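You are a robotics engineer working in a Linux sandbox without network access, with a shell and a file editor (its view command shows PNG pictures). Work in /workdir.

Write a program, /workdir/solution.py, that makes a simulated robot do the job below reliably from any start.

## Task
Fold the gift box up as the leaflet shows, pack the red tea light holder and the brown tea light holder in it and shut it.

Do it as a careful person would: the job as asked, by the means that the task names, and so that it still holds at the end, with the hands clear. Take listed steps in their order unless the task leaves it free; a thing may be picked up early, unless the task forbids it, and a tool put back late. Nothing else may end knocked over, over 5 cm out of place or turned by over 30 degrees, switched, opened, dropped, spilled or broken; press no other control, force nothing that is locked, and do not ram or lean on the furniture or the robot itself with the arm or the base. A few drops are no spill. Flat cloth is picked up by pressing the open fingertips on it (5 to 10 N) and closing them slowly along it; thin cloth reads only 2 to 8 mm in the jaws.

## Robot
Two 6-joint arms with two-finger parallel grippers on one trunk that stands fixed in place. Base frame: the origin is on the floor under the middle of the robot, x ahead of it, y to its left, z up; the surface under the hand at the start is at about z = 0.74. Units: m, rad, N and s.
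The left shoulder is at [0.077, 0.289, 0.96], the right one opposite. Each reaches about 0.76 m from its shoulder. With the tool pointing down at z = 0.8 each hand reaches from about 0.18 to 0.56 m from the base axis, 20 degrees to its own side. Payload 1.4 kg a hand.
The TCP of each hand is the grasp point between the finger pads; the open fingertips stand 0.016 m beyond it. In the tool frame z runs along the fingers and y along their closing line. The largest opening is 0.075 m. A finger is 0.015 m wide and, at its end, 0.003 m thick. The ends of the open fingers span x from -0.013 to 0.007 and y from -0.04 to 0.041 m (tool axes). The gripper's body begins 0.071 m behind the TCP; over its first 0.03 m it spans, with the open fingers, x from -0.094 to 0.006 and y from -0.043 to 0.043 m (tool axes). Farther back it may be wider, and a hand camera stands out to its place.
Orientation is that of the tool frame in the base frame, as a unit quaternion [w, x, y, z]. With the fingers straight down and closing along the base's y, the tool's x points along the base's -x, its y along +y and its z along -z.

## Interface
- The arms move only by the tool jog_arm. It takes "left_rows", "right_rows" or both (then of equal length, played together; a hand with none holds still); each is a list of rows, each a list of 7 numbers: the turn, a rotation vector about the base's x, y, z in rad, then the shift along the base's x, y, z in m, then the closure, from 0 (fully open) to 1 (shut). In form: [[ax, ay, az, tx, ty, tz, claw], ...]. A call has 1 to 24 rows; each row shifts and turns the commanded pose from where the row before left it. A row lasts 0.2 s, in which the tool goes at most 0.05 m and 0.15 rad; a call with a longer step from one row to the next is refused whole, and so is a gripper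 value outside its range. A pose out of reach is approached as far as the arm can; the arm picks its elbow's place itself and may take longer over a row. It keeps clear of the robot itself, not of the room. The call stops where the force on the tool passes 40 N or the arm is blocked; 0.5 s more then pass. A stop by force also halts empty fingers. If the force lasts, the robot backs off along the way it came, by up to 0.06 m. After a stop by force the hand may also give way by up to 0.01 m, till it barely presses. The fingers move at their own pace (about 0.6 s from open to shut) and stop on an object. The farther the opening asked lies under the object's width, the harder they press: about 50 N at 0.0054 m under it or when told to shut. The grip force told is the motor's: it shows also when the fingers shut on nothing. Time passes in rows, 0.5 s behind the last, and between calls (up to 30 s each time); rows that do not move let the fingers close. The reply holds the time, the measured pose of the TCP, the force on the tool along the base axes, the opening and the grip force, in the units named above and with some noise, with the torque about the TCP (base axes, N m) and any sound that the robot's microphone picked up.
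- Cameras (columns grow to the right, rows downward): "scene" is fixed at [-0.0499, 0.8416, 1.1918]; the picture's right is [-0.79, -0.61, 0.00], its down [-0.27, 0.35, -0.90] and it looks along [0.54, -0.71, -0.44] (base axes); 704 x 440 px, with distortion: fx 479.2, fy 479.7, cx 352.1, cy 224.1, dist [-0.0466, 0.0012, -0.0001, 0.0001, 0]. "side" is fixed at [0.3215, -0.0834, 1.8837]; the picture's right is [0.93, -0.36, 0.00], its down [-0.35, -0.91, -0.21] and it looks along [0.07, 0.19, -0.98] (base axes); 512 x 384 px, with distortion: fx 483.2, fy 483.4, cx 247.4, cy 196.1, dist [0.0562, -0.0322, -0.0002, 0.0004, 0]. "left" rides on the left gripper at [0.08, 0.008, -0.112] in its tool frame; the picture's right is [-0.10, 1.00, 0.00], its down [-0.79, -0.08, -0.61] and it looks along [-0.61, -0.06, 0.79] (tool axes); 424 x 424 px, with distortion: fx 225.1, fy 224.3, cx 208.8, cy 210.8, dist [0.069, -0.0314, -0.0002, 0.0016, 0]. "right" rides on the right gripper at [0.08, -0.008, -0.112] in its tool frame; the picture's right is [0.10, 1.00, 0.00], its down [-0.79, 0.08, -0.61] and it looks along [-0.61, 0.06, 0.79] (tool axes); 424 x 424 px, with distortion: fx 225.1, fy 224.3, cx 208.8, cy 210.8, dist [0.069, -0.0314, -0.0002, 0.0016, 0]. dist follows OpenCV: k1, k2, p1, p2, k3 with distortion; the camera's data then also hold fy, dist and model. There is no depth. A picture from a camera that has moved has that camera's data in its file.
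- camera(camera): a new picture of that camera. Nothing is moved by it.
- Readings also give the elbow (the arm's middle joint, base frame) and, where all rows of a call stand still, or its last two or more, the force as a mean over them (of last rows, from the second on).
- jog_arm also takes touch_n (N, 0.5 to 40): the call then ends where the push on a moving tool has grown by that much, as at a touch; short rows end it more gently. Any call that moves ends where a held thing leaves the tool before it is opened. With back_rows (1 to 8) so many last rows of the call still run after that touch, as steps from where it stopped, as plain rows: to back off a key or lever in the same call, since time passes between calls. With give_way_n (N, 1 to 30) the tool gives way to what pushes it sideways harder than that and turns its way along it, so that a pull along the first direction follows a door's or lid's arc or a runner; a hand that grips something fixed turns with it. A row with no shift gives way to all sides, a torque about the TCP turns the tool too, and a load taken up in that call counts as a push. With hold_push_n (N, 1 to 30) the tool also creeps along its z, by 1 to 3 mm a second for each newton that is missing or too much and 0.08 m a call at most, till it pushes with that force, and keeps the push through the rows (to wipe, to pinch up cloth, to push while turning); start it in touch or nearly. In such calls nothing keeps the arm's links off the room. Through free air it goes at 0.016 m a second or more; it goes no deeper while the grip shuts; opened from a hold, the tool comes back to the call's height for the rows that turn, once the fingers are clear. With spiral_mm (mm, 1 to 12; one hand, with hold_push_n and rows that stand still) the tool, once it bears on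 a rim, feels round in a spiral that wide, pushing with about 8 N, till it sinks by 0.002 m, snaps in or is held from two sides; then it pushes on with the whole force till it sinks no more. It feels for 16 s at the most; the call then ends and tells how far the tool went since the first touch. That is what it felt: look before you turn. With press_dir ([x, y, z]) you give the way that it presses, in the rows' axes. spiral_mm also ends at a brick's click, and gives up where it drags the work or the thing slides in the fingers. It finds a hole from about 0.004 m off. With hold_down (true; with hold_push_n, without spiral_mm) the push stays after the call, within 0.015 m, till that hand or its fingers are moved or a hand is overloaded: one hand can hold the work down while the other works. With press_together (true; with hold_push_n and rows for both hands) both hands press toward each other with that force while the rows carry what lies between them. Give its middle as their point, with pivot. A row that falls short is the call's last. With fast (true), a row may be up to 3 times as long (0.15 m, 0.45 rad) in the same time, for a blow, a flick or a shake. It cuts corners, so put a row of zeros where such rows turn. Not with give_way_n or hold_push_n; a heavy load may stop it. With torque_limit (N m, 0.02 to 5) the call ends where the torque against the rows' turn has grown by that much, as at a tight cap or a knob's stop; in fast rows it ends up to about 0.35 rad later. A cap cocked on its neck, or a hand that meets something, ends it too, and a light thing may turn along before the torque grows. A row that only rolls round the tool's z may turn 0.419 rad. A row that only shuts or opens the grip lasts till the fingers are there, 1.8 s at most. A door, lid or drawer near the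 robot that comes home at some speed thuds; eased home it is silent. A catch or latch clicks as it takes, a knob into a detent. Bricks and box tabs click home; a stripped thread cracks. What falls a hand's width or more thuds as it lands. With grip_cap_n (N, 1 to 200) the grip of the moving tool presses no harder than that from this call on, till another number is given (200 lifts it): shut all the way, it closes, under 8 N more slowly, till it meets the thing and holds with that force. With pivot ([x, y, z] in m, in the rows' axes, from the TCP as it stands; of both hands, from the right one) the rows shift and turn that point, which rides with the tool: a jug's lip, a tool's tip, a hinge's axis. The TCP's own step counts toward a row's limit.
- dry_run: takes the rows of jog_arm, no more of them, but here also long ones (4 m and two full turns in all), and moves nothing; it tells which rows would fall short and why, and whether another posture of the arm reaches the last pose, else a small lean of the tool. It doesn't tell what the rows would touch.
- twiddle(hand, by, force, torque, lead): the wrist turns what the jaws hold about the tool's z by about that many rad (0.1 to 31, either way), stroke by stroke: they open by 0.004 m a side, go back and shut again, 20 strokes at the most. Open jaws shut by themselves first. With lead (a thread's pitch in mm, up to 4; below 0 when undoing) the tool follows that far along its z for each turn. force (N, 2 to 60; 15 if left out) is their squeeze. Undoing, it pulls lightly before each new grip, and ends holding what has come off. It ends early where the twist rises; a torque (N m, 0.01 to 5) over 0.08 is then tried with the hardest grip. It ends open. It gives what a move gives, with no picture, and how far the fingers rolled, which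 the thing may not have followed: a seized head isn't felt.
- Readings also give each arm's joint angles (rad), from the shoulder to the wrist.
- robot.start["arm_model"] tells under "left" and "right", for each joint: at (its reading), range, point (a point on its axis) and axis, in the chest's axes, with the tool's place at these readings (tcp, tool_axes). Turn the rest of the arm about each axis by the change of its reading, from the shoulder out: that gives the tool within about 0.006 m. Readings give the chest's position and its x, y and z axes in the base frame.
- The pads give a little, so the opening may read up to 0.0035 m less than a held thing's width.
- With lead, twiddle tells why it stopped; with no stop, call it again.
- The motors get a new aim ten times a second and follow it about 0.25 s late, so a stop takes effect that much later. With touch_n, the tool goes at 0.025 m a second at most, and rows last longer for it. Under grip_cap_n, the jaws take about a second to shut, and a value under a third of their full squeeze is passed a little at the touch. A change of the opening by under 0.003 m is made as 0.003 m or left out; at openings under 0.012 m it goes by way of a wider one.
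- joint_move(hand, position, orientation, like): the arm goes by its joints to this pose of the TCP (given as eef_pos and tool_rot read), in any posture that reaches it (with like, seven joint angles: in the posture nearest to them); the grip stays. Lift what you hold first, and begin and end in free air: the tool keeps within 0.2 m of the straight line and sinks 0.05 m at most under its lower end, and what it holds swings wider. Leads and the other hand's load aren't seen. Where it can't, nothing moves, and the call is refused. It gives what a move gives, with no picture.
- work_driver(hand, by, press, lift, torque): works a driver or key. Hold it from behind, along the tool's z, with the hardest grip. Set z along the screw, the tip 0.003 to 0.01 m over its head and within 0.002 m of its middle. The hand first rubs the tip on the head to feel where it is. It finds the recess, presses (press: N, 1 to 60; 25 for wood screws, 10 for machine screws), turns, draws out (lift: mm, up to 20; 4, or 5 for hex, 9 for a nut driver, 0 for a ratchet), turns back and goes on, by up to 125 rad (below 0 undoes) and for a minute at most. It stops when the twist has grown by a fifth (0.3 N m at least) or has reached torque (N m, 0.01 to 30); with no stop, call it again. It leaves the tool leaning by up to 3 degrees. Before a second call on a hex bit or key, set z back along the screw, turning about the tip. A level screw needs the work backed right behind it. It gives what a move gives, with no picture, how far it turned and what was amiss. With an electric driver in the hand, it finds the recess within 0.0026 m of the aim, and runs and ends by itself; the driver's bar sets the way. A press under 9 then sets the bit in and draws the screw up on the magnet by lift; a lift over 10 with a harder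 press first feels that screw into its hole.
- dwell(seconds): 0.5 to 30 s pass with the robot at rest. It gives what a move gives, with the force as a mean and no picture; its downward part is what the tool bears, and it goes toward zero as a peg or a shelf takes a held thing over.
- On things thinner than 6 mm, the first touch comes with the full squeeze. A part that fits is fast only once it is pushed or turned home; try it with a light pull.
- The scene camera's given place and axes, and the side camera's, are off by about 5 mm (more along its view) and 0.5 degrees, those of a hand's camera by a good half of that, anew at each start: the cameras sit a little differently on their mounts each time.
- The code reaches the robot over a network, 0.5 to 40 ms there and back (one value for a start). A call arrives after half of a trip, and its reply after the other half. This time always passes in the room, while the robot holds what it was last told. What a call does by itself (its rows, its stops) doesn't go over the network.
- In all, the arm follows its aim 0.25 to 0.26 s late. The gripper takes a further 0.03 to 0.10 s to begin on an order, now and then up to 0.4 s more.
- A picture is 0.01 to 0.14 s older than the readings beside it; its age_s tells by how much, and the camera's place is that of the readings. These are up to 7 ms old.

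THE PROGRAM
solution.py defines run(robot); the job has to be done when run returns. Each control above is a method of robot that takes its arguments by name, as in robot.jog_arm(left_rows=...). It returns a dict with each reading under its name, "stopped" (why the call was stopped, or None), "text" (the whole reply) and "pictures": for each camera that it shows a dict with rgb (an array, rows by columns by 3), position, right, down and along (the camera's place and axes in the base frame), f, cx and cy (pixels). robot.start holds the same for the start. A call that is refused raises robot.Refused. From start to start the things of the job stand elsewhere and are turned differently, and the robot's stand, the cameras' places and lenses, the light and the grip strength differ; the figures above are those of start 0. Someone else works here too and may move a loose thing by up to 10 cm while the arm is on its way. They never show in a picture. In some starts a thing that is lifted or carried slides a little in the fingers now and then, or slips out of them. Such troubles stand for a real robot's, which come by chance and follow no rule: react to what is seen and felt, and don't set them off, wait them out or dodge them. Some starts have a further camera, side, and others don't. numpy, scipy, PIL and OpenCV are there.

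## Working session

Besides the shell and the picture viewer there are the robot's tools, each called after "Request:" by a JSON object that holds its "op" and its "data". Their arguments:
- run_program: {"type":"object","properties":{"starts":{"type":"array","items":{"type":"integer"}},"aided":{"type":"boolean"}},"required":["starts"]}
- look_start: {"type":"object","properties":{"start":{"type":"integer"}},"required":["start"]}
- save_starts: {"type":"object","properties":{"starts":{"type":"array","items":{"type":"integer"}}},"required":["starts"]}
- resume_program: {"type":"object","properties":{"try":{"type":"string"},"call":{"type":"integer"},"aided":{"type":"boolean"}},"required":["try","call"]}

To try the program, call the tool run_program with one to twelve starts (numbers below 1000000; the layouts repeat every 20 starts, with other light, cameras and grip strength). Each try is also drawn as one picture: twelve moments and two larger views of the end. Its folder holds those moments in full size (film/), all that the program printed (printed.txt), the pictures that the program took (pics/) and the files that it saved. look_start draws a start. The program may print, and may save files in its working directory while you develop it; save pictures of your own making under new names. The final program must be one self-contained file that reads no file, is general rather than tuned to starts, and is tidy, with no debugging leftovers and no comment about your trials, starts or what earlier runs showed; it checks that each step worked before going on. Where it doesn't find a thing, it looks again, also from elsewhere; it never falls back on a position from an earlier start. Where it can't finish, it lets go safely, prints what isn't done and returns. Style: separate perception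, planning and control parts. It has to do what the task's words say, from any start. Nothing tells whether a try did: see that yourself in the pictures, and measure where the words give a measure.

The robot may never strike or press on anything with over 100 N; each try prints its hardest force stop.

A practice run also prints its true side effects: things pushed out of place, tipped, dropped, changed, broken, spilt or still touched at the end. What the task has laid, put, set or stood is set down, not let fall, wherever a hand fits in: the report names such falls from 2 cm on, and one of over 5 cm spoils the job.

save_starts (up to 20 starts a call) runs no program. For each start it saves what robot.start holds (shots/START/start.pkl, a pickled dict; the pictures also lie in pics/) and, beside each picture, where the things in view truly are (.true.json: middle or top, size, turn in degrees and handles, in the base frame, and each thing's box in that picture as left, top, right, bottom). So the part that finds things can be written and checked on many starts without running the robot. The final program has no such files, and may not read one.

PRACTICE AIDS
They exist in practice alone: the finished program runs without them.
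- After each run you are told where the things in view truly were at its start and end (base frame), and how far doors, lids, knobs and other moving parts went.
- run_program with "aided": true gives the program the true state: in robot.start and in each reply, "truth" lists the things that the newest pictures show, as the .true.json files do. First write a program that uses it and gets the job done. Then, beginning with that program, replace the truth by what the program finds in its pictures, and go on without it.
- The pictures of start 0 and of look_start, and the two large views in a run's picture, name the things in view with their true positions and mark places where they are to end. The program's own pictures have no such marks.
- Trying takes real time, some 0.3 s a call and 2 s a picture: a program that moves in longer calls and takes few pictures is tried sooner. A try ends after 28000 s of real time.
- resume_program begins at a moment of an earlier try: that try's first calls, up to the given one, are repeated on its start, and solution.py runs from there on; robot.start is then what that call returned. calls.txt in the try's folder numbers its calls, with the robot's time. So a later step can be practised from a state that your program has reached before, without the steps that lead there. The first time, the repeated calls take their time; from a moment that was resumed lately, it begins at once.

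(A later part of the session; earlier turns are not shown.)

Request:
{"op": "run_program", "data": {"starts": [161,181,141,121,160,140,124,127], "aided": true}}

```text
start 161: the program ran to its end; ended at 1196 s after 413 calls; force stops 0; side effects: none; picture: runs/120_start161/film.png
truly, at the start (base frame, m): gift box middle [0.297, 0.16, 0.741], turned 23.0 degrees; tea light holder middle [0.224, -0.11, 0.749], turned -166.0 degrees; gift box inside top [0.297, 0.161, 0.743], turned 23.0 degrees; tea light holder middle [0.432, -0.137, 0.749], turned 95.0 degrees; pepper mill leaflet middle [0.533, -0.508, 0.887], turned -90.0 degrees; mill foot middle [0.405, -0.508, 0.827], turned -90.0 degrees; mill knob middle [0.355, -0.388, 0.75], turned -90.0 degrees; mill collar middle [0.255, -0.388, 0.748], turned -90.0 degrees; gift box left side middle [0.195, 0.116, 0.741], turned to 0.0 degrees (shut 90.0, open 0.0); gift box back wall middle [0.256, 0.257, 0.741], turned to -0.0 degrees (shut 90.0, open 0.0); gift box front wall middle [0.338, 0.062, 0.741], turned to -0.0 degrees (shut 90.0, open 0.0); mill head middle [0.335, -0.293, 0.759], turned -90.0 degrees; gift box leaflet middle [0.527, 0.167, 0.887], turned -91.0 degrees; gift box right side middle [0.399, 0.203, 0.741], turned to 0.0 degrees (shut 90.0, open 0.0); gift box left back ear middle [0.154, 0.213, 0.741], turned to 0.0 degrees (shut 90.0, open 0.0); gift box wall top middle [0.349, 0.037, 0.741], turned to -0.0 degrees (shut 90.0, open 0.0)
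truly, at the end (base frame, m): gift box middle [0.284, 0.075, 0.742], turned 30.0 degrees; tea light holder middle [0.224, -0.11, 0.749], turned -166.0 degrees; gift box inside top [0.283, 0.076, 0.743], turned 30.0 degrees; tea light holder middle [0.432, -0.137, 0.749], turned 95.0 degrees; gift box left front ear middle [0.257, -0.065, 0.765], turned to -13.0 degrees (shut 90.0, open 0.0); gift box front wall middle [0.338, -0.017, 0.742], turned to 0.2 degrees (shut 90.0, open 0.0); gift box wall top middle [0.351, -0.04, 0.742], turned to 12.2 degrees (shut 90.0, open 0.0); pyramid post middle [0.29, 0.542, 0.8], turned -90.0 degrees; gift box inner wall middle [0.365, -0.063, 0.748], turned to -1.1 degrees (shut 90.0, open 0.0); gift box left side middle [0.209, 0.031, 0.766], turned to 87.7 degrees (shut 90.0, open 0.0); pyramid post middle [0.29, 0.602, 0.8], turned -90.0 degrees; gift box right front ear middle [0.421, 0.032, 0.765], turned to -18.2 degrees (shut 90.0, open 0.0); turned tree middle [0.195, 0.577, 0.765], turned -90.0 degrees; gift box right side middle [0.359, 0.119, 0.766], turned to 88.9 degrees (shut 90.0, open 0.0); pyramid post middle [0.29, 0.662, 0.8], turned -90.0 degrees; turned tree middle [0.195, 0.637, 0.765], turned -90.0 degrees
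truly, parts that move: gift box left side turns from 90 (shut) to 0 (open) degrees: 0 at the start, 0 to 146.7 on the way, 87.7 at the end; gift box back wall turns from 90 (shut) to 0 (open) degrees: -0 at the start, -0.8 to 0.2 on the way, -0.7 at the end; gift box front wall turns from 90 (shut) to 0 (open) degrees: -0 at the start, -0.2 to 0.4 on the way, 0.2 at the end; gift box right side turns from 90 (shut) to 0 (open) degrees: 0 at the start, 0 to 148.9 on the way, 88.9 at the end; gift box left back ear turns from 90 (shut) to 0 (open) degrees: 0 at the start, -28 to 0.2 on the way, -13.2 at the end; gift box wall top turns from 90 (shut) to 0 (open) degrees: -0 at the start, -0.1 to 29.2 on the way, 12.2 at the end; gift box left front ear turns from 90 (shut) to 0 (open) degrees: -0 at the start, -28 to 0.2 on the way, -13 at the end; gift box right back ear turns from 90 (shut) to 0 (open) degrees: 0 at the start, -38.1 to 0.1 on the way, -18.2 at the end

start 181: the program ran to its end; ended at 1005 s after 372 calls; force stops 0; side effects: none; picture: runs/120_start181/film.png
truly, at the start (base frame, m): gift box middle [0.297, 0.159, 0.741], turned 23.0 degrees; tea light holder middle [0.224, -0.11, 0.749], turned -166.0 degrees; gift box inside top [0.297, 0.161, 0.743], turned 23.0 degrees; tea light holder middle [0.432, -0.137, 0.749], turned 95.0 degrees; gift box leaflet middle [0.527, 0.166, 0.887], turned -91.0 degrees; gift box right side middle [0.399, 0.203, 0.741], turned to 0.0 degrees (shut 90.0, open 0.0); gift box back wall middle [0.256, 0.257, 0.741], turned to -0.0 degrees (shut 90.0, open 0.0); gift box right back ear middle [0.358, 0.299, 0.741], turned to 0.0 degrees (shut 90.0, open 0.0); gift box inner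 wall middle [0.36, 0.012, 0.741], turned to 0.0 degrees (shut 90.0, open 0.0); gift box front wall middle [0.338, 0.062, 0.741], turned to -0.0 degrees (shut 90.0, open 0.0); gift box wall top middle [0.349, 0.037, 0.741], turned to -0.0 degrees (shut 90.0, open 0.0); gift box right front ear middle [0.441, 0.104, 0.741], turned to -0.0 degrees (shut 90.0, open 0.0); gift box left front ear middle [0.237, 0.017, 0.741], turned to -0.0 degrees (shut 90.0, open 0.0); gift box left side middle [0.195, 0.116, 0.741], turned to 0.0 degrees (shut 90.0, open 0.0); mill head middle [0.335, -0.293, 0.759], turned -90.0 degrees; gift box left back ear middle [0.155, 0.213, 0.741], turned to 0.0 degrees (shut 90.0, open 0.0)
truly, at the end (base frame, m): gift box middle [0.284, 0.103, 0.742], turned 31.0 degrees; tea light holder middle [0.224, -0.11, 0.749], turned -166.0 degrees; gift box inside top [0.283, 0.105, 0.743], turned 31.0 degrees; tea light holder middle [0.432, -0.137, 0.749], turned 95.0 degrees; gift box left side middle [0.209, 0.058, 0.766], turned to 86.9 degrees (shut 90.0, open 0.0); gift box right side middle [0.358, 0.149, 0.766], turned to 89.3 degrees (shut 90.0, open 0.0); gift box front wall middle [0.339, 0.013, 0.742], turned to 0.2 degrees (shut 90.0, open 0.0); gift box left front ear middle [0.261, -0.036, 0.765], turned to -9.1 degrees (shut 90.0, open 0.0); gift box left back ear middle [0.15, 0.144, 0.766], turned to -12.4 degrees (shut 90.0, open 0.0); gift box back wall middle [0.229, 0.194, 0.742], turned to -0.6 degrees (shut 90.0, open 0.0); gift box wall top middle [0.353, -0.01, 0.742], turned to 10.5 degrees (shut 90.0, open 0.0); gift box right front ear middle [0.422, 0.064, 0.765], turned to -21.0 degrees (shut 90.0, open 0.0); gift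 box right back ear middle [0.312, 0.242, 0.766], turned to -21.0 degrees (shut 90.0, open 0.0); gift box inner wall middle [0.367, -0.032, 0.749], turned to 3.8 degrees (shut 90.0, open 0.0); mill collar middle [0.255, -0.388, 0.748], turned -90.0 degrees; mill foot middle [0.405, -0.508, 0.827], turned -90.0 degrees
truly, parts that move: gift box right side turns from 90 (shut) to 0 (open) degrees: 0 at the start, 0 to 150 on the way, 89.3 at the end; gift box back wall turns from 90 (shut) to 0 (open) degrees: -0 at the start, -1.1 to 0.3 on the way, -0.6 at the end; gift box right back ear turns from 90 (shut) to 0 (open) degrees: 0 at the start, -42.5 to 0.2 on the way, -21 at the end; gift box inner wall turns from 90 (shut) to 0 (open) degrees: 0 at the start, 0 to 16.5 on the way, 3.8 at the end; gift box front wall turns from 90 (shut) to 0 (open) degrees: -0 at the start, -0.2 to 1.1 on the way, 0.2 at the end; gift box wall top turns from 90 (shut) to 0 (open) degrees: -0 at the start, -0.1 to 26.4 on the way, 10.5 at the end; gift box right front ear turns from 90 (shut) to 0 (open) degrees: -0 at the start, -42.5 to 0.1 on the way, -21 at the end; gift box left front ear turns from 90 (shut) to 0 (open) degrees: -0 at the start, -26.3 to 0.3 on the way, -9.1 at the end

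start 141: the program ran to its end; ended at 1361 s after 511 calls; force stops 0; side effects: none; picture: runs/120_start141/film.png
truly, at the start (base frame, m): gift box middle [0.297, 0.159, 0.741], turned 23.0 degrees; tea light holder middle [0.224, -0.11, 0.749], turned -166.0 degrees; gift box inside top [0.297, 0.161, 0.743], turned 23.0 degrees; tea light holder middle [0.432, -0.137, 0.749], turned 95.0 degrees; gift box inner wall middle [0.36, 0.012, 0.741], turned to 0.0 degrees (shut 90.0, open 0.0); gift box wall top middle [0.349, 0.037, 0.741], turned to -0.0 degrees (shut 90.0, open 0.0); gift box left front ear middle [0.237, 0.017, 0.741], turned to -0.0 degrees (shut 90.0, open 0.0); gift box front wall middle [0.338, 0.062, 0.741], turned to -0.0 degrees (shut 90.0, open 0.0); gift box back wall middle [0.256, 0.257, 0.741], turned to -0.0 degrees (shut 90.0, open 0.0); gift box left side middle [0.195, 0.116, 0.741], turned to 0.0 degrees (shut 90.0, open 0.0); gift box leaflet middle [0.527, 0.166, 0.887], turned -91.0 degrees; mill head middle [0.335, -0.293, 0.759], turned -90.0 degrees; gift box right side middle [0.399, 0.203, 0.741], turned to 0.0 degrees (shut 90.0, open 0.0); gift box left back ear middle [0.155, 0.213, 0.741], turned to 0.0 degrees (shut 90.0, open 0.0); gift box right back ear middle [0.358, 0.299, 0.741], turned to 0.0 degrees (shut 90.0, open 0.0); maple band middle [0.225, -0.293, 0.746], turned -90.0 degrees
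truly, at the end (base frame, m): gift box middle [0.349, -0.029, 0.742], turned 16.0 degrees; tea light holder middle [0.197, -0.187, 0.749], turned -152.0 degrees; gift box inside top [0.348, -0.027, 0.743], turned 16.0 degrees; tea light holder middle [0.426, -0.273, 0.749], turned -55.0 degrees; gift box left back ear middle [0.251, 0.048, 0.766], turned to 34.7 degrees (shut 90.0, open 0.0); gift box lid middle [0.291, 0.169, 0.741], turned to 0.0 degrees (shut 90.0, open 0.0); gift box back wall middle [0.319, 0.073, 0.742], turned to -0.1 degrees (shut 90.0, open 0.0); gift box left lid wing middle [0.194, 0.144, 0.742], turned to 0.1 degrees (shut 90.0, open 0.0); gift box right back ear middle [0.41, 0.098, 0.765], turned to -13.7 degrees (shut 90.0, open 0.0); gift box right lid wing middle [0.387, 0.201, 0.742], turned to 0.4 degrees (shut 90.0, open 0.0); mill collar middle [0.255, -0.388, 0.748], turned -90.0 degrees; gift box lid flap middle [0.264, 0.262, 0.742], turned to 0.1 degrees (shut 90.0, open 0.0); mill foot middle [0.405, -0.508, 0.827], turned -90.0 degrees; gift box left side middle [0.265, -0.053, 0.766], turned to 87.3 degrees (shut 90.0, open 0.0); gift box leaflet middle [0.53, 0.166, 0.887], turned -90.0 degrees; mill knob middle [0.355, -0.388, 0.75], turned -90.0 degrees
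truly, parts that move: gift box inner wall turns from 90 (shut) to 0 (open) degrees: 0 at the start, 0 to 30.3 on the way, 13 at the end; gift box wall top turns from 90 (shut) to 0 (open) degrees: -0 at the start, -0 to 15.1 on the way, 2.8 at the end; gift box left front ear turns from 90 (shut) to 0 (open) degrees: -0 at the start, -26.9 to 139.4 on the way, 82.9 at the end; gift box front wall turns from 90 (shut) to 0 (open) degrees: -0 at the start, -0.2 to 0.8 on the way, 0 at the end; gift box back wall turns from 90 (shut) to 0 (open) degrees: -0 at the start, -1.4 to 0.4 on the way, -0.1 at the end; gift box left side turns from 90 (shut) to 0 (open) degrees: 0 at the start, 0 to 145.7 on the way, 87.3 at the end; gift box right side turns from 90 (shut) to 0 (open) degrees: 0 at the start, 0 to 146.9 on the way, 87.8 at the end; gift box left back ear turns from 90 (shut) to 0 (open) degrees: 0 at the start, -26.8 to 74.6 on the way, 34.7 at the end

start 121: the program ran to its end; ended at 1079 s after 381 calls; force stops 0; side effects: none; picture: runs/120_start121/film.png
truly, at the start (base frame, m): gift box middle [0.297, 0.159, 0.741], turned 23.0 degrees; tea light holder middle [0.224, -0.11, 0.749], turned -166.0 degrees; gift box inside top [0.297, 0.161, 0.743], turned 23.0 degrees; tea light holder middle [0.432, -0.137, 0.749], turned 95.0 degrees; gift box leaflet middle [0.527, 0.166, 0.887], turned -91.0 degrees; gift box inner wall middle [0.36, 0.012, 0.741], turned to 0.0 degrees (shut 90.0, open 0.0); gift box left side middle [0.195, 0.116, 0.741], turned to 0.0 degrees (shut 90.0, open 0.0); gift box front wall middle [0.338, 0.062, 0.741], turned to -0.0 degrees (shut 90.0, open 0.0); gift box back wall middle [0.256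, 0.257, 0.741], turned to -0.0 degrees (shut 90.0, open 0.0); gift box left front ear middle [0.237, 0.017, 0.741], turned to -0.0 degrees (shut 90.0, open 0.0); gift box right side middle [0.399, 0.203, 0.741], turned to 0.0 degrees (shut 90.0, open 0.0); gift box wall top middle [0.349, 0.037, 0.741], turned to -0.0 degrees (shut 90.0, open 0.0); mill head middle [0.335, -0.293, 0.759], turned -90.0 degrees; gift box left back ear middle [0.155, 0.213, 0.741], turned to 0.0 degrees (shut 90.0, open 0.0); gift box right front ear middle [0.441, 0.104, 0.741], turned to -0.0 degrees (shut 90.0, open 0.0); gift box right back ear middle [0.358, 0.299, 0.741], turned to 0.0 degrees (shut 90.0, open 0.0)
truly, at the end (base frame, m): gift box middle [0.282, 0.105, 0.742], turned 31.0 degrees; tea light holder middle [0.224, -0.11, 0.749], turned -166.0 degrees; gift box inside top [0.281, 0.106, 0.743], turned 31.0 degrees; tea light holder middle [0.432, -0.137, 0.749], turned 95.0 degrees; gift box left side middle [0.206, 0.06, 0.766], turned to 87.5 degrees (shut 90.0, open 0.0); gift box left front ear middle [0.257, -0.035, 0.765], turned to -9.9 degrees (shut 90.0, open 0.0); pyramid post middle [0.29, 0.542, 0.8], turned -90.0 degrees; gift box left back ear middle [0.148, 0.146, 0.766], turned to -13.2 degrees (shut 90.0, open 0.0); pyramid post middle [0.29, 0.602, 0.8], turned -90.0 degrees; turned tree middle [0.195, 0.577, 0.765], turned -90.0 degrees; gift box front wall middle [0.336, 0.014, 0.742], turned to 0.3 degrees (shut 90.0, open 0.0); gift box back wall middle [0.227, 0.196, 0.742], turned to -0.8 degrees (shut 90.0, open 0.0); gift box wall top middle [0.35, -0.01, 0.742], turned to 9.0 degrees (shut 90.0, open 0.0); pyramid post middle [0.29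, 0.662, 0.8], turned -90.0 degrees; turned tree middle [0.195, 0.637, 0.765], turned -90.0 degrees; gift box right side middle [0.356, 0.149, 0.766], turned to 88.9 degrees (shut 90.0, open 0.0)
truly, parts that move: gift box inner wall turns from 90 (shut) to 0 (open) degrees: 0 at the start, 0 to 19.4 on the way, 6.2 at the end; gift box left side turns from 90 (shut) to 0 (open) degrees: 0 at the start, 0 to 146.4 on the way, 87.5 at the end; gift box front wall turns from 90 (shut) to 0 (open) degrees: -0 at the start, -0.2 to 0.4 on the way, 0.3 at the end; gift box back wall turns from 90 (shut) to 0 (open) degrees: -0 at the start, -1.1 to 0.3 on the way, -0.8 at the end; gift box left front ear turns from 90 (shut) to 0 (open) degrees: -0 at the start, -27.9 to 0.2 on the way, -9.9 at the end; gift box right side turns from 90 (shut) to 0 (open) degrees: 0 at the start, 0 to 149.2 on the way, 88.9 at the end; gift box wall top turns from 90 (shut) to 0 (open) degrees: -0 at the start, -0 to 24.2 on the way, 9 at the end; gift box left back ear turns from 90 (shut) to 0 (open) degrees: 0 at the start, -27.9 to 0.2 on the way, -13.2 at the end

start 160: the program ran to its end; ended at 977 s after 390 calls; force stops 0; side effects: none; picture: runs/120_start160/film.png
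truly, at the start (base frame, m): gift box middle [0.386, 0.145, 0.741], turned 23.0 degrees; tea light holder middle [0.436, -0.12, 0.749], turned 142.0 degrees; gift box inside top [0.385, 0.147, 0.743], turned 23.0 degrees; tea light holder middle [0.593, -0.068, 0.749], turned -109.0 degrees; gift box left side middle [0.284, 0.101, 0.741], turned to 0.0 degrees (shut 90.0, open 0.0); gift box left back ear middle [0.243, 0.198, 0.741], turned to 0.0 degrees (shut 90.0, open 0.0); gift box back wall middle [0.344, 0.242, 0.741], turned to -0.0 degrees (shut 90.0, open 0.0); gift box left front ear middle [0.326, 0.003, 0.741], turned to -0.0 degrees (shut 90.0, open 0.0); gift box front wall middle [0.427, 0.048, 0.741], turned to -0.0 degrees (shut 90.0, open 0.0); mill collar middle [0.355, -0.338, 0.748], turned -90.0 degrees; gift box wall top middle [0.438, 0.023, 0.741], turned to -0.0 degrees (shut 90.0, open 0.0); gift box right side middle [0.487, 0.189, 0.741], turned to 0.0 degrees (shut 90.0, open 0.0); gift box inner wall middle [0.449, -0.002, 0.741], turned to 0.0 degrees (shut 90.0, open 0.0); gift box left lid wing middle [0.211, 0.298, 0.741], turned to 0.0 degrees (shut 90.0, open 0.0); gift box lid middle [0.304, 0.335, 0.741], turned to -0.0 degrees (shut 90.0, open 0.0); gift box right back ear middle [0.445, 0.285, 0.741], turned to 0.0 degrees (shut 90.0, open 0.0)
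truly, at the end (base frame, m): gift box middle [0.357, 0.133, 0.742], turned 44.0 degrees; tea light holder middle [0.436, -0.12, 0.749], turned 142.0 degrees; gift box inside top [0.356, 0.134, 0.743], turned 44.0 degrees; tea light holder middle [0.593, -0.068, 0.749], turned -109.0 degrees; gift box front wall middle [0.431, 0.056, 0.742], turned to 0.1 degrees (shut 90.0, open 0.0); gift box wall top middle [0.45, 0.037, 0.742], turned to 4.5 degrees (shut 90.0, open 0.0); gift box left front ear middle [0.36, -0.011, 0.765], turned to -20.9 degrees (shut 90.0, open 0.0); gift box right front ear middle [0.501, 0.124, 0.765], turned to -21.5 degrees (shut 90.0, open 0.0); gift box inner wall middle [0.468, 0.018, 0.748], turned to 9.1 degrees (shut 90.0, open 0.0); gift box left side middle [0.294, 0.072, 0.766], turned to 87.7 degrees (shut 90.0, open 0.0); gift box right side middle [0.42, 0.193, 0.766], turned to 89.0 degrees (shut 90.0, open 0.0); gift box back wall middle [0.284, 0.209, 0.742], turned to -0.1 degrees (shut 90.0, open 0.0); gift box left back ear middle [0.216, 0.14, 0.765], turned to -21.5 degrees (shut 90.0, open 0.0); gift box right back ear middle [0.356, 0.274, 0.765], turned to -21.5 degrees (shut 90.0, open 0.0); gift box leaflet middle [0.632, 0.213, 0.887], turned -89.0 degrees; mill collar middle [0.355, -0.338, 0.748], turned -90.0 degrees
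truly, parts that move: gift box left side turns from 90 (shut) to 0 (open) degrees: 0 at the start, 0 to 149.9 on the way, 87.7 at the end; gift box left back ear turns from 90 (shut) to 0 (open) degrees: 0 at the start, -42 to 0.1 on the way, -21.5 at the end; gift box back wall turns from 90 (shut) to 0 (open) degrees: -0 at the start, -0.3 to 0.2 on the way, -0.1 at the end; gift box left front ear turns from 90 (shut) to 0 (open) degrees: -0 at the start, -42 to -0 on the way, -20.9 at the end; gift box front wall turns from 90 (shut) to 0 (open) degrees: -0 at the start, -0.1 to 0.8 on the way, 0.1 at the end; gift box wall top turns from 90 (shut) to 0 (open) degrees: -0 at the start, -0.1 to 4.5 on the way, 4.5 at the end; gift box right side turns from 90 (shut) to 0 (open) degrees: 0 at the start, 0 to 149.8 on the way, 89 at the end; gift box inner wall turns from 90 (shut) to 0 (open) degrees: 0 at the start, 0 to 9.1 on the way, 9.1 at the end

start 140: the program ran to its end; ended at 1107 s after 480 calls; force stops 0; side effects: none; picture: runs/120_start140/film.png
truly, at the start (base frame, m): gift box middle [0.386, 0.145, 0.741], turned 23.0 degrees; tea light holder middle [0.436, -0.12, 0.749], turned 142.0 degrees; gift box inside top [0.385, 0.147, 0.743], turned 23.0 degrees; tea light holder middle [0.593, -0.068, 0.749], turned -109.0 degrees; gift box back wall middle [0.344, 0.242, 0.741], turned to -0.0 degrees (shut 90.0, open 0.0); gift box left side middle [0.284, 0.101, 0.741], turned to 0.0 degrees (shut 90.0, open 0.0); maple band middle [0.325, -0.243, 0.746], turned -90.0 degrees; gift box left back ear middle [0.243, 0.198, 0.741], turned to 0.0 degrees (shut 90.0, open 0.0); gift box right side middle [0.487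, 0.189, 0.741], turned to 0.0 degrees (shut 90.0, open 0.0); gift box left front ear middle [0.326, 0.003, 0.741], turned to -0.0 degrees (shut 90.0, open 0.0); gift box front wall middle [0.427, 0.048, 0.741], turned to -0.0 degrees (shut 90.0, open 0.0); gift box right back ear middle [0.445, 0.285, 0.741], turned to 0.0 degrees (shut 90.0, open 0.0); mill head middle [0.435, -0.243, 0.759], turned -90.0 degrees; gift box wall top middle [0.438, 0.023, 0.741], turned to -0.0 degrees (shut 90.0, open 0.0); gift box lid middle [0.304, 0.335, 0.741], turned to -0.0 degrees (shut 90.0, open 0.0); gift box inner wall middle [0.449, -0.002, 0.741], turned to 0.0 degrees (shut 90.0, open 0.0)
truly, at the end (base frame, m): gift box middle [0.341, 0.099, 0.742], turned 0.0 degrees; tea light holder middle [0.436, -0.12, 0.749], turned 142.0 degrees; gift box inside top [0.341, 0.101, 0.743], turned 0.0 degrees; tea light holder middle [0.593, -0.068, 0.749], turned -109.0 degrees; gift box right front ear middle [0.437, -0.007, 0.765], turned to -13.4 degrees (shut 90.0, open 0.0); gift box front wall middle [0.342, -0.007, 0.742], turned to 0.2 degrees (shut 90.0, open 0.0); gift box wall top middle [0.342, -0.034, 0.742], turned to 9.8 degrees (shut 90.0, open 0.0); gift box left front ear middle [0.282, 0.017, 0.768], turned to 82.7 degrees (shut 90.0, open 0.0); gift box inner wall middle [0.342, -0.061, 0.747], turned to 0.2 degrees (shut 90.0, open 0.0); gift box right side middle [0.429, 0.1, 0.766], turned to 86.4 degrees (shut 90.0, open 0.0); gift box left side middle [0.253, 0.098, 0.766], turned to 85.5 degrees (shut 90.0, open 0.0); pyramid post middle [0.39, 0.592, 0.8], turned -90.0 degrees; turned tree middle [0.295, 0.627, 0.765], turned -90.0 degrees; pyramid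 post middle [0.39, 0.652, 0.8], turned -90.0 degrees; gift box lid flap middle [0.339, 0.401, 0.742], turned to 0.1 degrees (shut 90.0, open 0.0); turned tree middle [0.295, 0.687, 0.765], turned -90.0 degrees
truly, parts that move: gift box back wall turns from 90 (shut) to 0 (open) degrees: -0 at the start, -1 to 0.2 on the way, -0.5 at the end; gift box left side turns from 90 (shut) to 0 (open) degrees: 0 at the start, 0 to 143.2 on the way, 85.5 at the end; gift box left back ear turns from 90 (shut) to 0 (open) degrees: 0 at the start, -19.9 to 0.1 on the way, -8.2 at the end; gift box right side turns from 90 (shut) to 0 (open) degrees: 0 at the start, 0 to 146.7 on the way, 86.4 at the end; gift box left front ear turns from 90 (shut) to 0 (open) degrees: -0 at the start, -19.9 to 139 on the way, 82.7 at the end; gift box front wall turns from 90 (shut) to 0 (open) degrees: -0 at the start, -0.1 to 0.3 on the way, 0.2 at the end; gift box right back ear turns from 90 (shut) to 0 (open) degrees: 0 at the start, -28 to 0.2 on the way, -12.9 at the end; gift box wall top turns from 90 (shut) to 0 (open) degrees: -0 at the start, -0 to 9.8 on the way, 9.8 at the end

start 124: the program ran to its end; ended at 1163 s after 459 calls; force stops 0; side effects: none; picture: runs/120_start124/film.png
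truly, at the start (base frame, m): gift box middle [0.27, 0.182, 0.741], turned 11.0 degrees; tea light holder middle [0.357, -0.089, 0.749], turned -14.0 degrees; gift box inside top [0.27, 0.184, 0.743], turned 11.0 degrees; tea light holder middle [0.524, -0.117, 0.749], turned 139.0 degrees; pepper mill leaflet middle [0.533, -0.458, 0.887], turned -90.0 degrees; mill foot middle [0.405, -0.458, 0.827], turned -90.0 degrees; gift box right back ear middle [0.36, 0.306, 0.741], turned to 0.0 degrees (shut 90.0, open 0.0); gift box leaflet middle [0.532, 0.202, 0.887], turned -90.0 degrees; gift box back wall middle [0.251, 0.286, 0.741], turned to -0.0 degrees (shut 90.0, open 0.0); gift box right side middle [0.379, 0.203, 0.741], turned to 0.0 degrees (shut 90.0, open 0.0); mill knob middle [0.355, -0.338, 0.75], turned -90.0 degrees; gift box right lid wing middle [0.33, 0.406, 0.741], turned to 0.0 degrees (shut 90.0, open 0.0); gift box lid middle [0.232, 0.385, 0.741], turned to 0.0 degrees (shut 90.0, open 0.0); mill collar middle [0.255, -0.338, 0.748], turned -90.0 degrees; mill barrel middle [0.39, -0.663, 0.775], turned -90.0 degrees; gift box right front ear middle [0.399, 0.097, 0.741], turned to -0.0 degrees (shut 90.0, open 0.0)
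truly, at the end (base frame, m): gift box middle [0.288, 0.003, 0.742], turned 16.0 degrees; tea light holder middle [0.557, -0.176, 0.749], turned -12.0 degrees; gift box inside top [0.287, 0.005, 0.743], turned 16.0 degrees; tea light holder middle [0.288, -0.417, 0.749], turned 79.0 degrees; gift box right side middle [0.372, 0.027, 0.766], turned to 87.6 degrees (shut 90.0, open 0.0); gift box right back ear middle [0.349, 0.129, 0.766], turned to -13.2 degrees (shut 90.0, open 0.0); gift box right front ear middle [0.407, -0.074, 0.765], turned to -11.5 degrees (shut 90.0, open 0.0); gift box back wall middle [0.259, 0.105, 0.742], turned to -0.6 degrees (shut 90.0, open 0.0); gift box front wall middle [0.317, -0.098, 0.742], turned to 0.1 degrees (shut 90.0, open 0.0); gift box left front ear middle [0.254, -0.092, 0.767], turned to 82.7 degrees (shut 90.0, open 0.0); gift box left side middle [0.204, -0.021, 0.766], turned to 87.5 degrees (shut 90.0, open 0.0); gift box wall top middle [0.324, -0.125, 0.742], turned to 4.5 degrees (shut 90.0, open 0.0); gift box leaflet middle [0.533, 0.203, 0.887], turned -90.0 degrees; gift box inner wall middle [0.331, -0.15, 0.748], turned to 10.4 degrees (shut 90.0, open 0.0); mill foot middle [0.405, -0.458, 0.827], turned -90.0 degrees; gift box left back ear middle [0.169, 0.078, 0.766], turned to -13.1 degrees (shut 90.0, open 0.0)
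truly, parts that move: gift box right back ear turns from 90 (shut) to 0 (open) degrees: 0 at the start, -27.9 to 1.2 on the way, -13.2 at the end; gift box back wall turns from 90 (shut) to 0 (open) degrees: -0 at the start, -0.6 to 0.1 on the way, -0.6 at the end; gift box right side turns from 90 (shut) to 0 (open) degrees: 0 at the start, 0 to 146.6 on the way, 87.6 at the end; gift box right lid wing turns from 90 (shut) to 0 (open) degrees: 0 at the start, 0 to 0.2 on the way, 0.2 at the end; gift box lid turns from 90 (shut) to 0 (open) degrees: 0 at the start, -0.1 to 0.5 on the way, 0.5 at the end; gift box right front ear turns from 90 (shut) to 0 (open) degrees: -0 at the start, -27.9 to 0.8 on the way, -11.5 at the end; gift box left back ear turns from 90 (shut) to 0 (open) degrees: 0 at the start, -27.9 to 0.7 on the way, -13.1 at the end; gift box front wall turns from 90 (shut) to 0 (open) degrees: -0 at the start, -0.2 to 0.5 on the way, 0.1 at the end

start 127: the program ran to its end; ended at 1573 s after 616 calls; force stops 0; side effects: none; picture: runs/120_start127/film.png
truly, at the start (base frame, m): gift box middle [0.27, 0.169, 0.741], turned 1.0 degrees; tea light holder middle [0.193, -0.068, 0.749], turned -67.0 degrees; gift box inside top [0.27, 0.171, 0.743], turned 1.0 degrees; tea light holder middle [0.313, -0.106, 0.749], turned 39.0 degrees; gift box inner wall middle [0.272, 0.009, 0.741], turned to 0.0 degrees (shut 90.0, open 0.0); gift box wall top middle [0.271, 0.036, 0.741], turned to -0.0 degrees (shut 90.0, open 0.0); gift box front wall middle [0.271, 0.063, 0.741], turned to -0.0 degrees (shut 90.0, open 0.0); gift box right front ear middle [0.381, 0.063, 0.741], turned to -0.0 degrees (shut 90.0, open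 0.0); gift box left front ear middle [0.16, 0.06, 0.741], turned to -0.0 degrees (shut 90.0, open 0.0); gift box leaflet middle [0.526, 0.208, 0.887], turned -89.0 degrees; gift box back wall middle [0.269, 0.275, 0.741], turned to -0.0 degrees (shut 90.0, open 0.0); gift box right back ear middle [0.379, 0.275, 0.741], turned to 0.0 degrees (shut 90.0, open 0.0); gift box right side middle [0.38, 0.17, 0.741], turned to 0.0 degrees (shut 90.0, open 0.0); mill head middle [0.335, -0.243, 0.759], turned -90.0 degrees; gift box lid middle [0.267, 0.375, 0.741], turned to 0.0 degrees (shut 90.0, open 0.0); gift box right lid wing middle [0.368, 0.379, 0.741], turned to 0.0 degrees (shut 90.0, open 0.0)
truly, at the end (base frame, m): gift box middle [0.298, 0.024, 0.742], turned 14.0 degrees; tea light holder middle [0.511, -0.188, 0.749], turned 98.0 degrees; gift box inside top [0.298, 0.026, 0.743], turned 14.0 degrees; tea light holder middle [0.257, -0.427, 0.749], turned 25.0 degrees; gift box right side middle [0.383, 0.045, 0.766], turned to 88.7 degrees (shut 90.0, open 0.0); gift box left front ear middle [0.262, -0.07, 0.767], turned to 82.6 degrees (shut 90.0, open 0.0); gift box left side middle [0.213, 0.003, 0.766], turned to 87.7 degrees (shut 90.0, open 0.0); gift box right front ear middle [0.421, -0.053, 0.765], turned to -27.9 degrees (shut 90.0, open 0.0); gift box front wall middle [0.324, -0.079, 0.742], turned to 0.2 degrees (shut 90.0, open 0.0); gift box wall top middle [0.331, -0.105, 0.742], turned to 11.3 degrees (shut 90.0, open 0.0); gift box right back ear middle [0.372, 0.147, 0.765], turned to -31.2 degrees (shut 90.0, open 0.0); gift box back wall middle [0.273, 0.126, 0.742], turned to -0.1 degrees (shut 90.0, open 0.0); gift box inner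 wall middle [0.337, -0.131, 0.749], turned to 3.2 degrees (shut 90.0, open 0.0); gift box left back ear middle [0.182, 0.102, 0.765], turned to -13.4 degrees (shut 90.0, open 0.0); mill foot middle [0.405, -0.458, 0.827], turned -90.0 degrees; mill barrel middle [0.39, -0.663, 0.775], turned -90.0 degrees
truly, parts that move: gift box inner wall turns from 90 (shut) to 0 (open) degrees: 0 at the start, -0.1 to 15.9 on the way, 3.2 at the end; gift box wall top turns from 90 (shut) to 0 (open) degrees: -0 at the start, -0.1 to 27.7 on the way, 11.3 at the end; gift box front wall turns from 90 (shut) to 0 (open) degrees: -0 at the start, -0.2 to 0.7 on the way, 0.2 at the end; gift box right front ear turns from 90 (shut) to 0 (open) degrees: -0 at the start, -37.7 to -0 on the way, -27.9 at the end; gift box left front ear turns from 90 (shut) to 0 (open) degrees: -0 at the start, -28 to 139 on the way, 82.6 at the end; gift box back wall turns from 90 (shut) to 0 (open) degrees: -0 at the start, -1.1 to 0.5 on the way, -0.1 at the end; gift box right back ear turns from 90 (shut) to 0 (open) degrees: 0 at the start, -37.7 to 0.1 on the way, -31.2 at the end; gift box right side turns from 90 (shut) to 0 (open) degrees: 0 at the start, 0 to 147.2 on the way, 88.7 at the end
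```

```bash
cd /workdir; for s in 161 181 141 121 160 140 124 127; do echo == $s; tail -8 runs/120_start$s/out.txt | cut -c1-220; done; diff src_112/30_tracker.py src/30_tracker.py
```

```text
== 161
399 grip | r [ -95.2 -104.8   29.9] F[ 0 -1  2] f4 w18 g0 | L87 R89? LB-13 T12 LF-13 RB-18 RF-18?
399 HITCH the jaws missed the card | r [ -95.2 -104.8   29.9] F[ 0 -1  2] f4 w18 g0 | L87 R89? LB-13 T12 LF-13 RB-18 RF-18?
407   look l q0.96/0.97 j[ 0  1 -2] LF=-12~(-13) LB=-34~(-13) R=85(89) err [ 9 -7 -1]
410   look r q0.92/0.95 j[-4  0 -1] LF=-12~(-13) LB=-51~(-13) err [10 -6 -1]
412   look r q0.92/0.95 j[ 3  1 -1] LF=-13(-13) LB=-8~(-13?) err [10 -6 -1]
UNFINISHED 6 attempts have failed
412 === MARK fail t 1195 L88 R89 LB-13 T12 LF-13 RB-18 RF-18 (284, 75, 1, 30.0, 0)
wall 556 MB 425 clock 1195.2 n 413
== 181
357 grip | r [ -92.4 -104.8   30.7] F[ 0 -1  1] f5 w18 g0 | R89? RB-21 I4 T10 RF-21? LF-9 L87 LB-12
357 HITCH the jaws missed the card | r [ -92.4 -104.8   30.7] F[ 0 -1  1] f5 w18 g0 | R89? RB-21 I4 T10 RF-21? LF-9 L87 LB-12
366   look l q0.95/0.97 j[-1  2  0] LF=-8~(-9) LB=-8~(-12) err [ 9 -6 -1]
369   look l q0.89/0.94 j[ 2  1 -1] T=15(10) LF=-9~(-9) LB=-2~(-12) err [ 8 -7 -1]
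371   look l q0.93/0.95 j[-2  0  2] T=15(10) LF=-8(-9) LB=-2~(-12) err [ 9 -7 -1]
UNFINISHED 6 attempts have failed
371 === MARK fail t 1004 R89 RB-21 I4 T10 RF-21 LF-9 L87 LB-12 (284, 103, 1, 31.0, 0)
wall 502 MB 425 clock 1004.0 n 372
== 141
496 grip | l [-71.5 101.4  30.9] F[0 0 0] f1 w20 g0 | I13 T3 LF83 L87 R88 LB35 RB-14? RF83
496 HITCH the jaws missed the card | l [-71.5 101.4  30.9] F[0 0 0] f1 w20 g0 | I13 T3 LF83 L87 R88 LB35 RB-14? RF83
505   look r q0.95/0.97 j[-1 -1 -1] LB=37~(35) err [ 8 -7 -1]
508   look l q0.88/0.96 j[-5 -1 -1] LB=34~(35) err [11 -6 -1]
510   look l q0.91/0.97 j[ 3 -1  1] LB=35(35) err [10 -6 -1]
UNFINISHED 6 attempts have failed
510 === MARK fail t 1360 I13 T3 LF83 L87 R88 LB35 RB-14 RF83 (349, -29, 1, 16.0, 0)
wall 609 MB 426 clock 1360.1 n 511
== 121
367 grip | r [ -93.9 -106.3   29.8] F[0 0 1] f4 w18 g0 | I6 L87 LF-10 R89? T9 LB-13 RF-20? RB-20
367 HITCH the jaws missed the card | r [ -93.9 -106.3   29.8] F[0 0 1] f4 w18 g0 | I6 L87 LF-10 R89? T9 LB-13 RF-20? RB-20
375   look l q0.96/0.97 j[-1  2 -1] T=15(9) I=1(6) LF=-8~(-10) LB=-0~(-13) err [ 9 -7 -1]
378   look r q0.89/0.95 j[-4  1 -2] T=15(9) I=1(6) LF=-10~(-10) LB=-9~(-13) err [11 -5 -1]
380   look r q0.90/0.97 j[0 0 1] T=15(9) LF=-10(-10) LB=-16~(-13) err [11 -5 -1]
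UNFINISHED 6 attempts have failed
380 === MARK fail t 1078 I6 L88 LF-10 R89 T9 LB-13 RF-20 RB-20 (282, 105, 1, 31.0, 0)
wall 528 MB 425 clock 1078.2 n 381
== 160
376 grip | r [ -97.2 -103.6   29.4] F[0 0 1] f1 w18 g0 | L88 LB-22 LF-19 T4 R89? I9 RB-22 RF-22?
376 HITCH the jaws missed the card | r [ -97.2 -103.6   29.4] F[0 0 1] f1 w18 g0 | L88 LB-22 LF-19 T4 R89? I9 RB-22 RF-22?
384   look l q0.96/0.97 j[3 2 0] T=12(4) I=1(9) LF=-20~(-21) err [-16  -4  -1]
387   look l q0.95/0.97 j[-3  0 -1] T=12(4) I=1(9) LF=-20~(-21) err [-15  -3  -1]
389   look l q0.91/0.97 j[ 3 -1 -1] T=12(4) I=1(9) LF=-22(-21) err [-15  -3  -1]
UNFINISHED 6 attempts have failed
389 === MARK fail t 976 L88 LB-22 LF-21 T4 R89 I9 RB-22 RF-22 (357, 133, 1, 44.0, 0)
wall 447 MB 425 clock 976.4 n 390
== 140
466 grip | r [  95.  -118.    27.1] F[0 0 1] f9 w18 g0 | L86? LB-8 R88 LF83? RB-13 T10 RF-13
466 HITCH the jaws missed the card | r [  95.  -118.    27.1] F[0 0 1] f9 w18 g0 | L86? LB-8 R88 LF83? RB-13 T10 RF-13
474   look l q0.93/0.99 j[ 2  0 -1] RF=3~(-13) err [-16   0   0]
477   look r q0.94/0.98 j[-1 -2  1] RF=-13~(-13) err [-15   1   0]
479   look r q0.97/0.99 j[ 1 -2 -1] RF=-13(-13) err [-15   2   0]
UNFINISHED 6 attempts have failed
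479 === MARK fail t 1106 L86 LB-8 R86 LF83 RB-13 T10 RF-13 (341, 99, 1, 0.0, 0)
wall 505 MB 425 clock 1106.2 n 480
== 124
444 grip | r [  93.7 -118.5   29. ] F[-1  0  2] f7 w15 g0 | RB-13 R88 RF-11 LB-13? L88? LF83 T4 I10
444 HITCH the jaws missed the card | r [  93.7 -118.5   29. ] F[-1  0  2] f7 w15 g0 | RB-13 R88 RF-11 LB-13? L88? LF83 T4 I10
454   look l q0.93/0.98 j[ 1  2 -2] R=83(88) RF=-13~(-12?) err [-13  -6  -1]
456   look l q0.96/0.99 j[-2  1  0] T=16(4) I=1(10) R=83(88) RF=-12~(-12) err [-11  -6  -1]
458   look l q0.95/0.98 j[ 0 -1  0] T=15(4) I=1(10) R=83(88) RF=-11(-12) err [-11  -6  -1]
UNFINISHED 6 attempts have failed
458 === MARK fail t 1162 RB-13 R88 RF-12 LB-13 L88 LF83 T4 I10 (288, 3, 1, 16.0, 0)
wall 524 MB 425 clock 1162.5 n 459
== 127
601 grip | r [ 104.6 -113.4   30.3] F[0 0 0] f4 w18 g0 | I3 T11 RF-28 LF83? RB-31 R89 LB-13 L88?
601 HITCH the jaws missed the card | r [ 104.6 -113.4   30.3] F[0 0 0] f4 w18 g0 | I3 T11 RF-28 LF83? RB-31 R89 LB-13 L88?
611   look l q0.97/0.99 j[ 0  3 -1] R=84(89) RF=-27~(-28) err [-16   6   2]
613   look l q0.96/0.99 j[-1  1  0] T=15(11) RF=-28~(-28) err [-15   6   2]
615   look l q0.96/0.98 j[-1 -1  0] T=16(11) RF=-28(-28) err [-14   6   2]
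UNFINISHED 6 attempts have failed
615 === MARK fail t 1573 I3 T11 RF-28 LF83 RB-31 R89 LB-13 L88 (298, 24, 1, 14.0, 0)
wall 670 MB 425 clock 1573.0 n 616
286c286
<     leave unexplained.
---
>     leave unexplained.  An ear that no hand has turned yet can only stand straight or outwards.
301a302
>         self.ceilings = {name: 3.0 for name in BLANK.names if name.endswith("ear")}
331a333
>         self.ceilings.pop(name, None)
355a358,361
>     def doubt_more(self):
>         """Search more widely from now on for the panels whose angles are still unsure."""
>         self.unsure = {name: (expected, 1.5 * spread) for name, (expected, spread) in self.unsure.items()}
> 
423c429,430
<         trials = np.arange(max(expected - reach, -60 if name.endswith("ear") else -3), expected + reach, step)
---
>         lowest, highest = -60 if name.endswith("ear") else -3, self.ceilings.get(name, np.inf)
>         trials = np.arange(max(min(expected, highest) - reach, lowest), min(expected + reach, highest), step)
```

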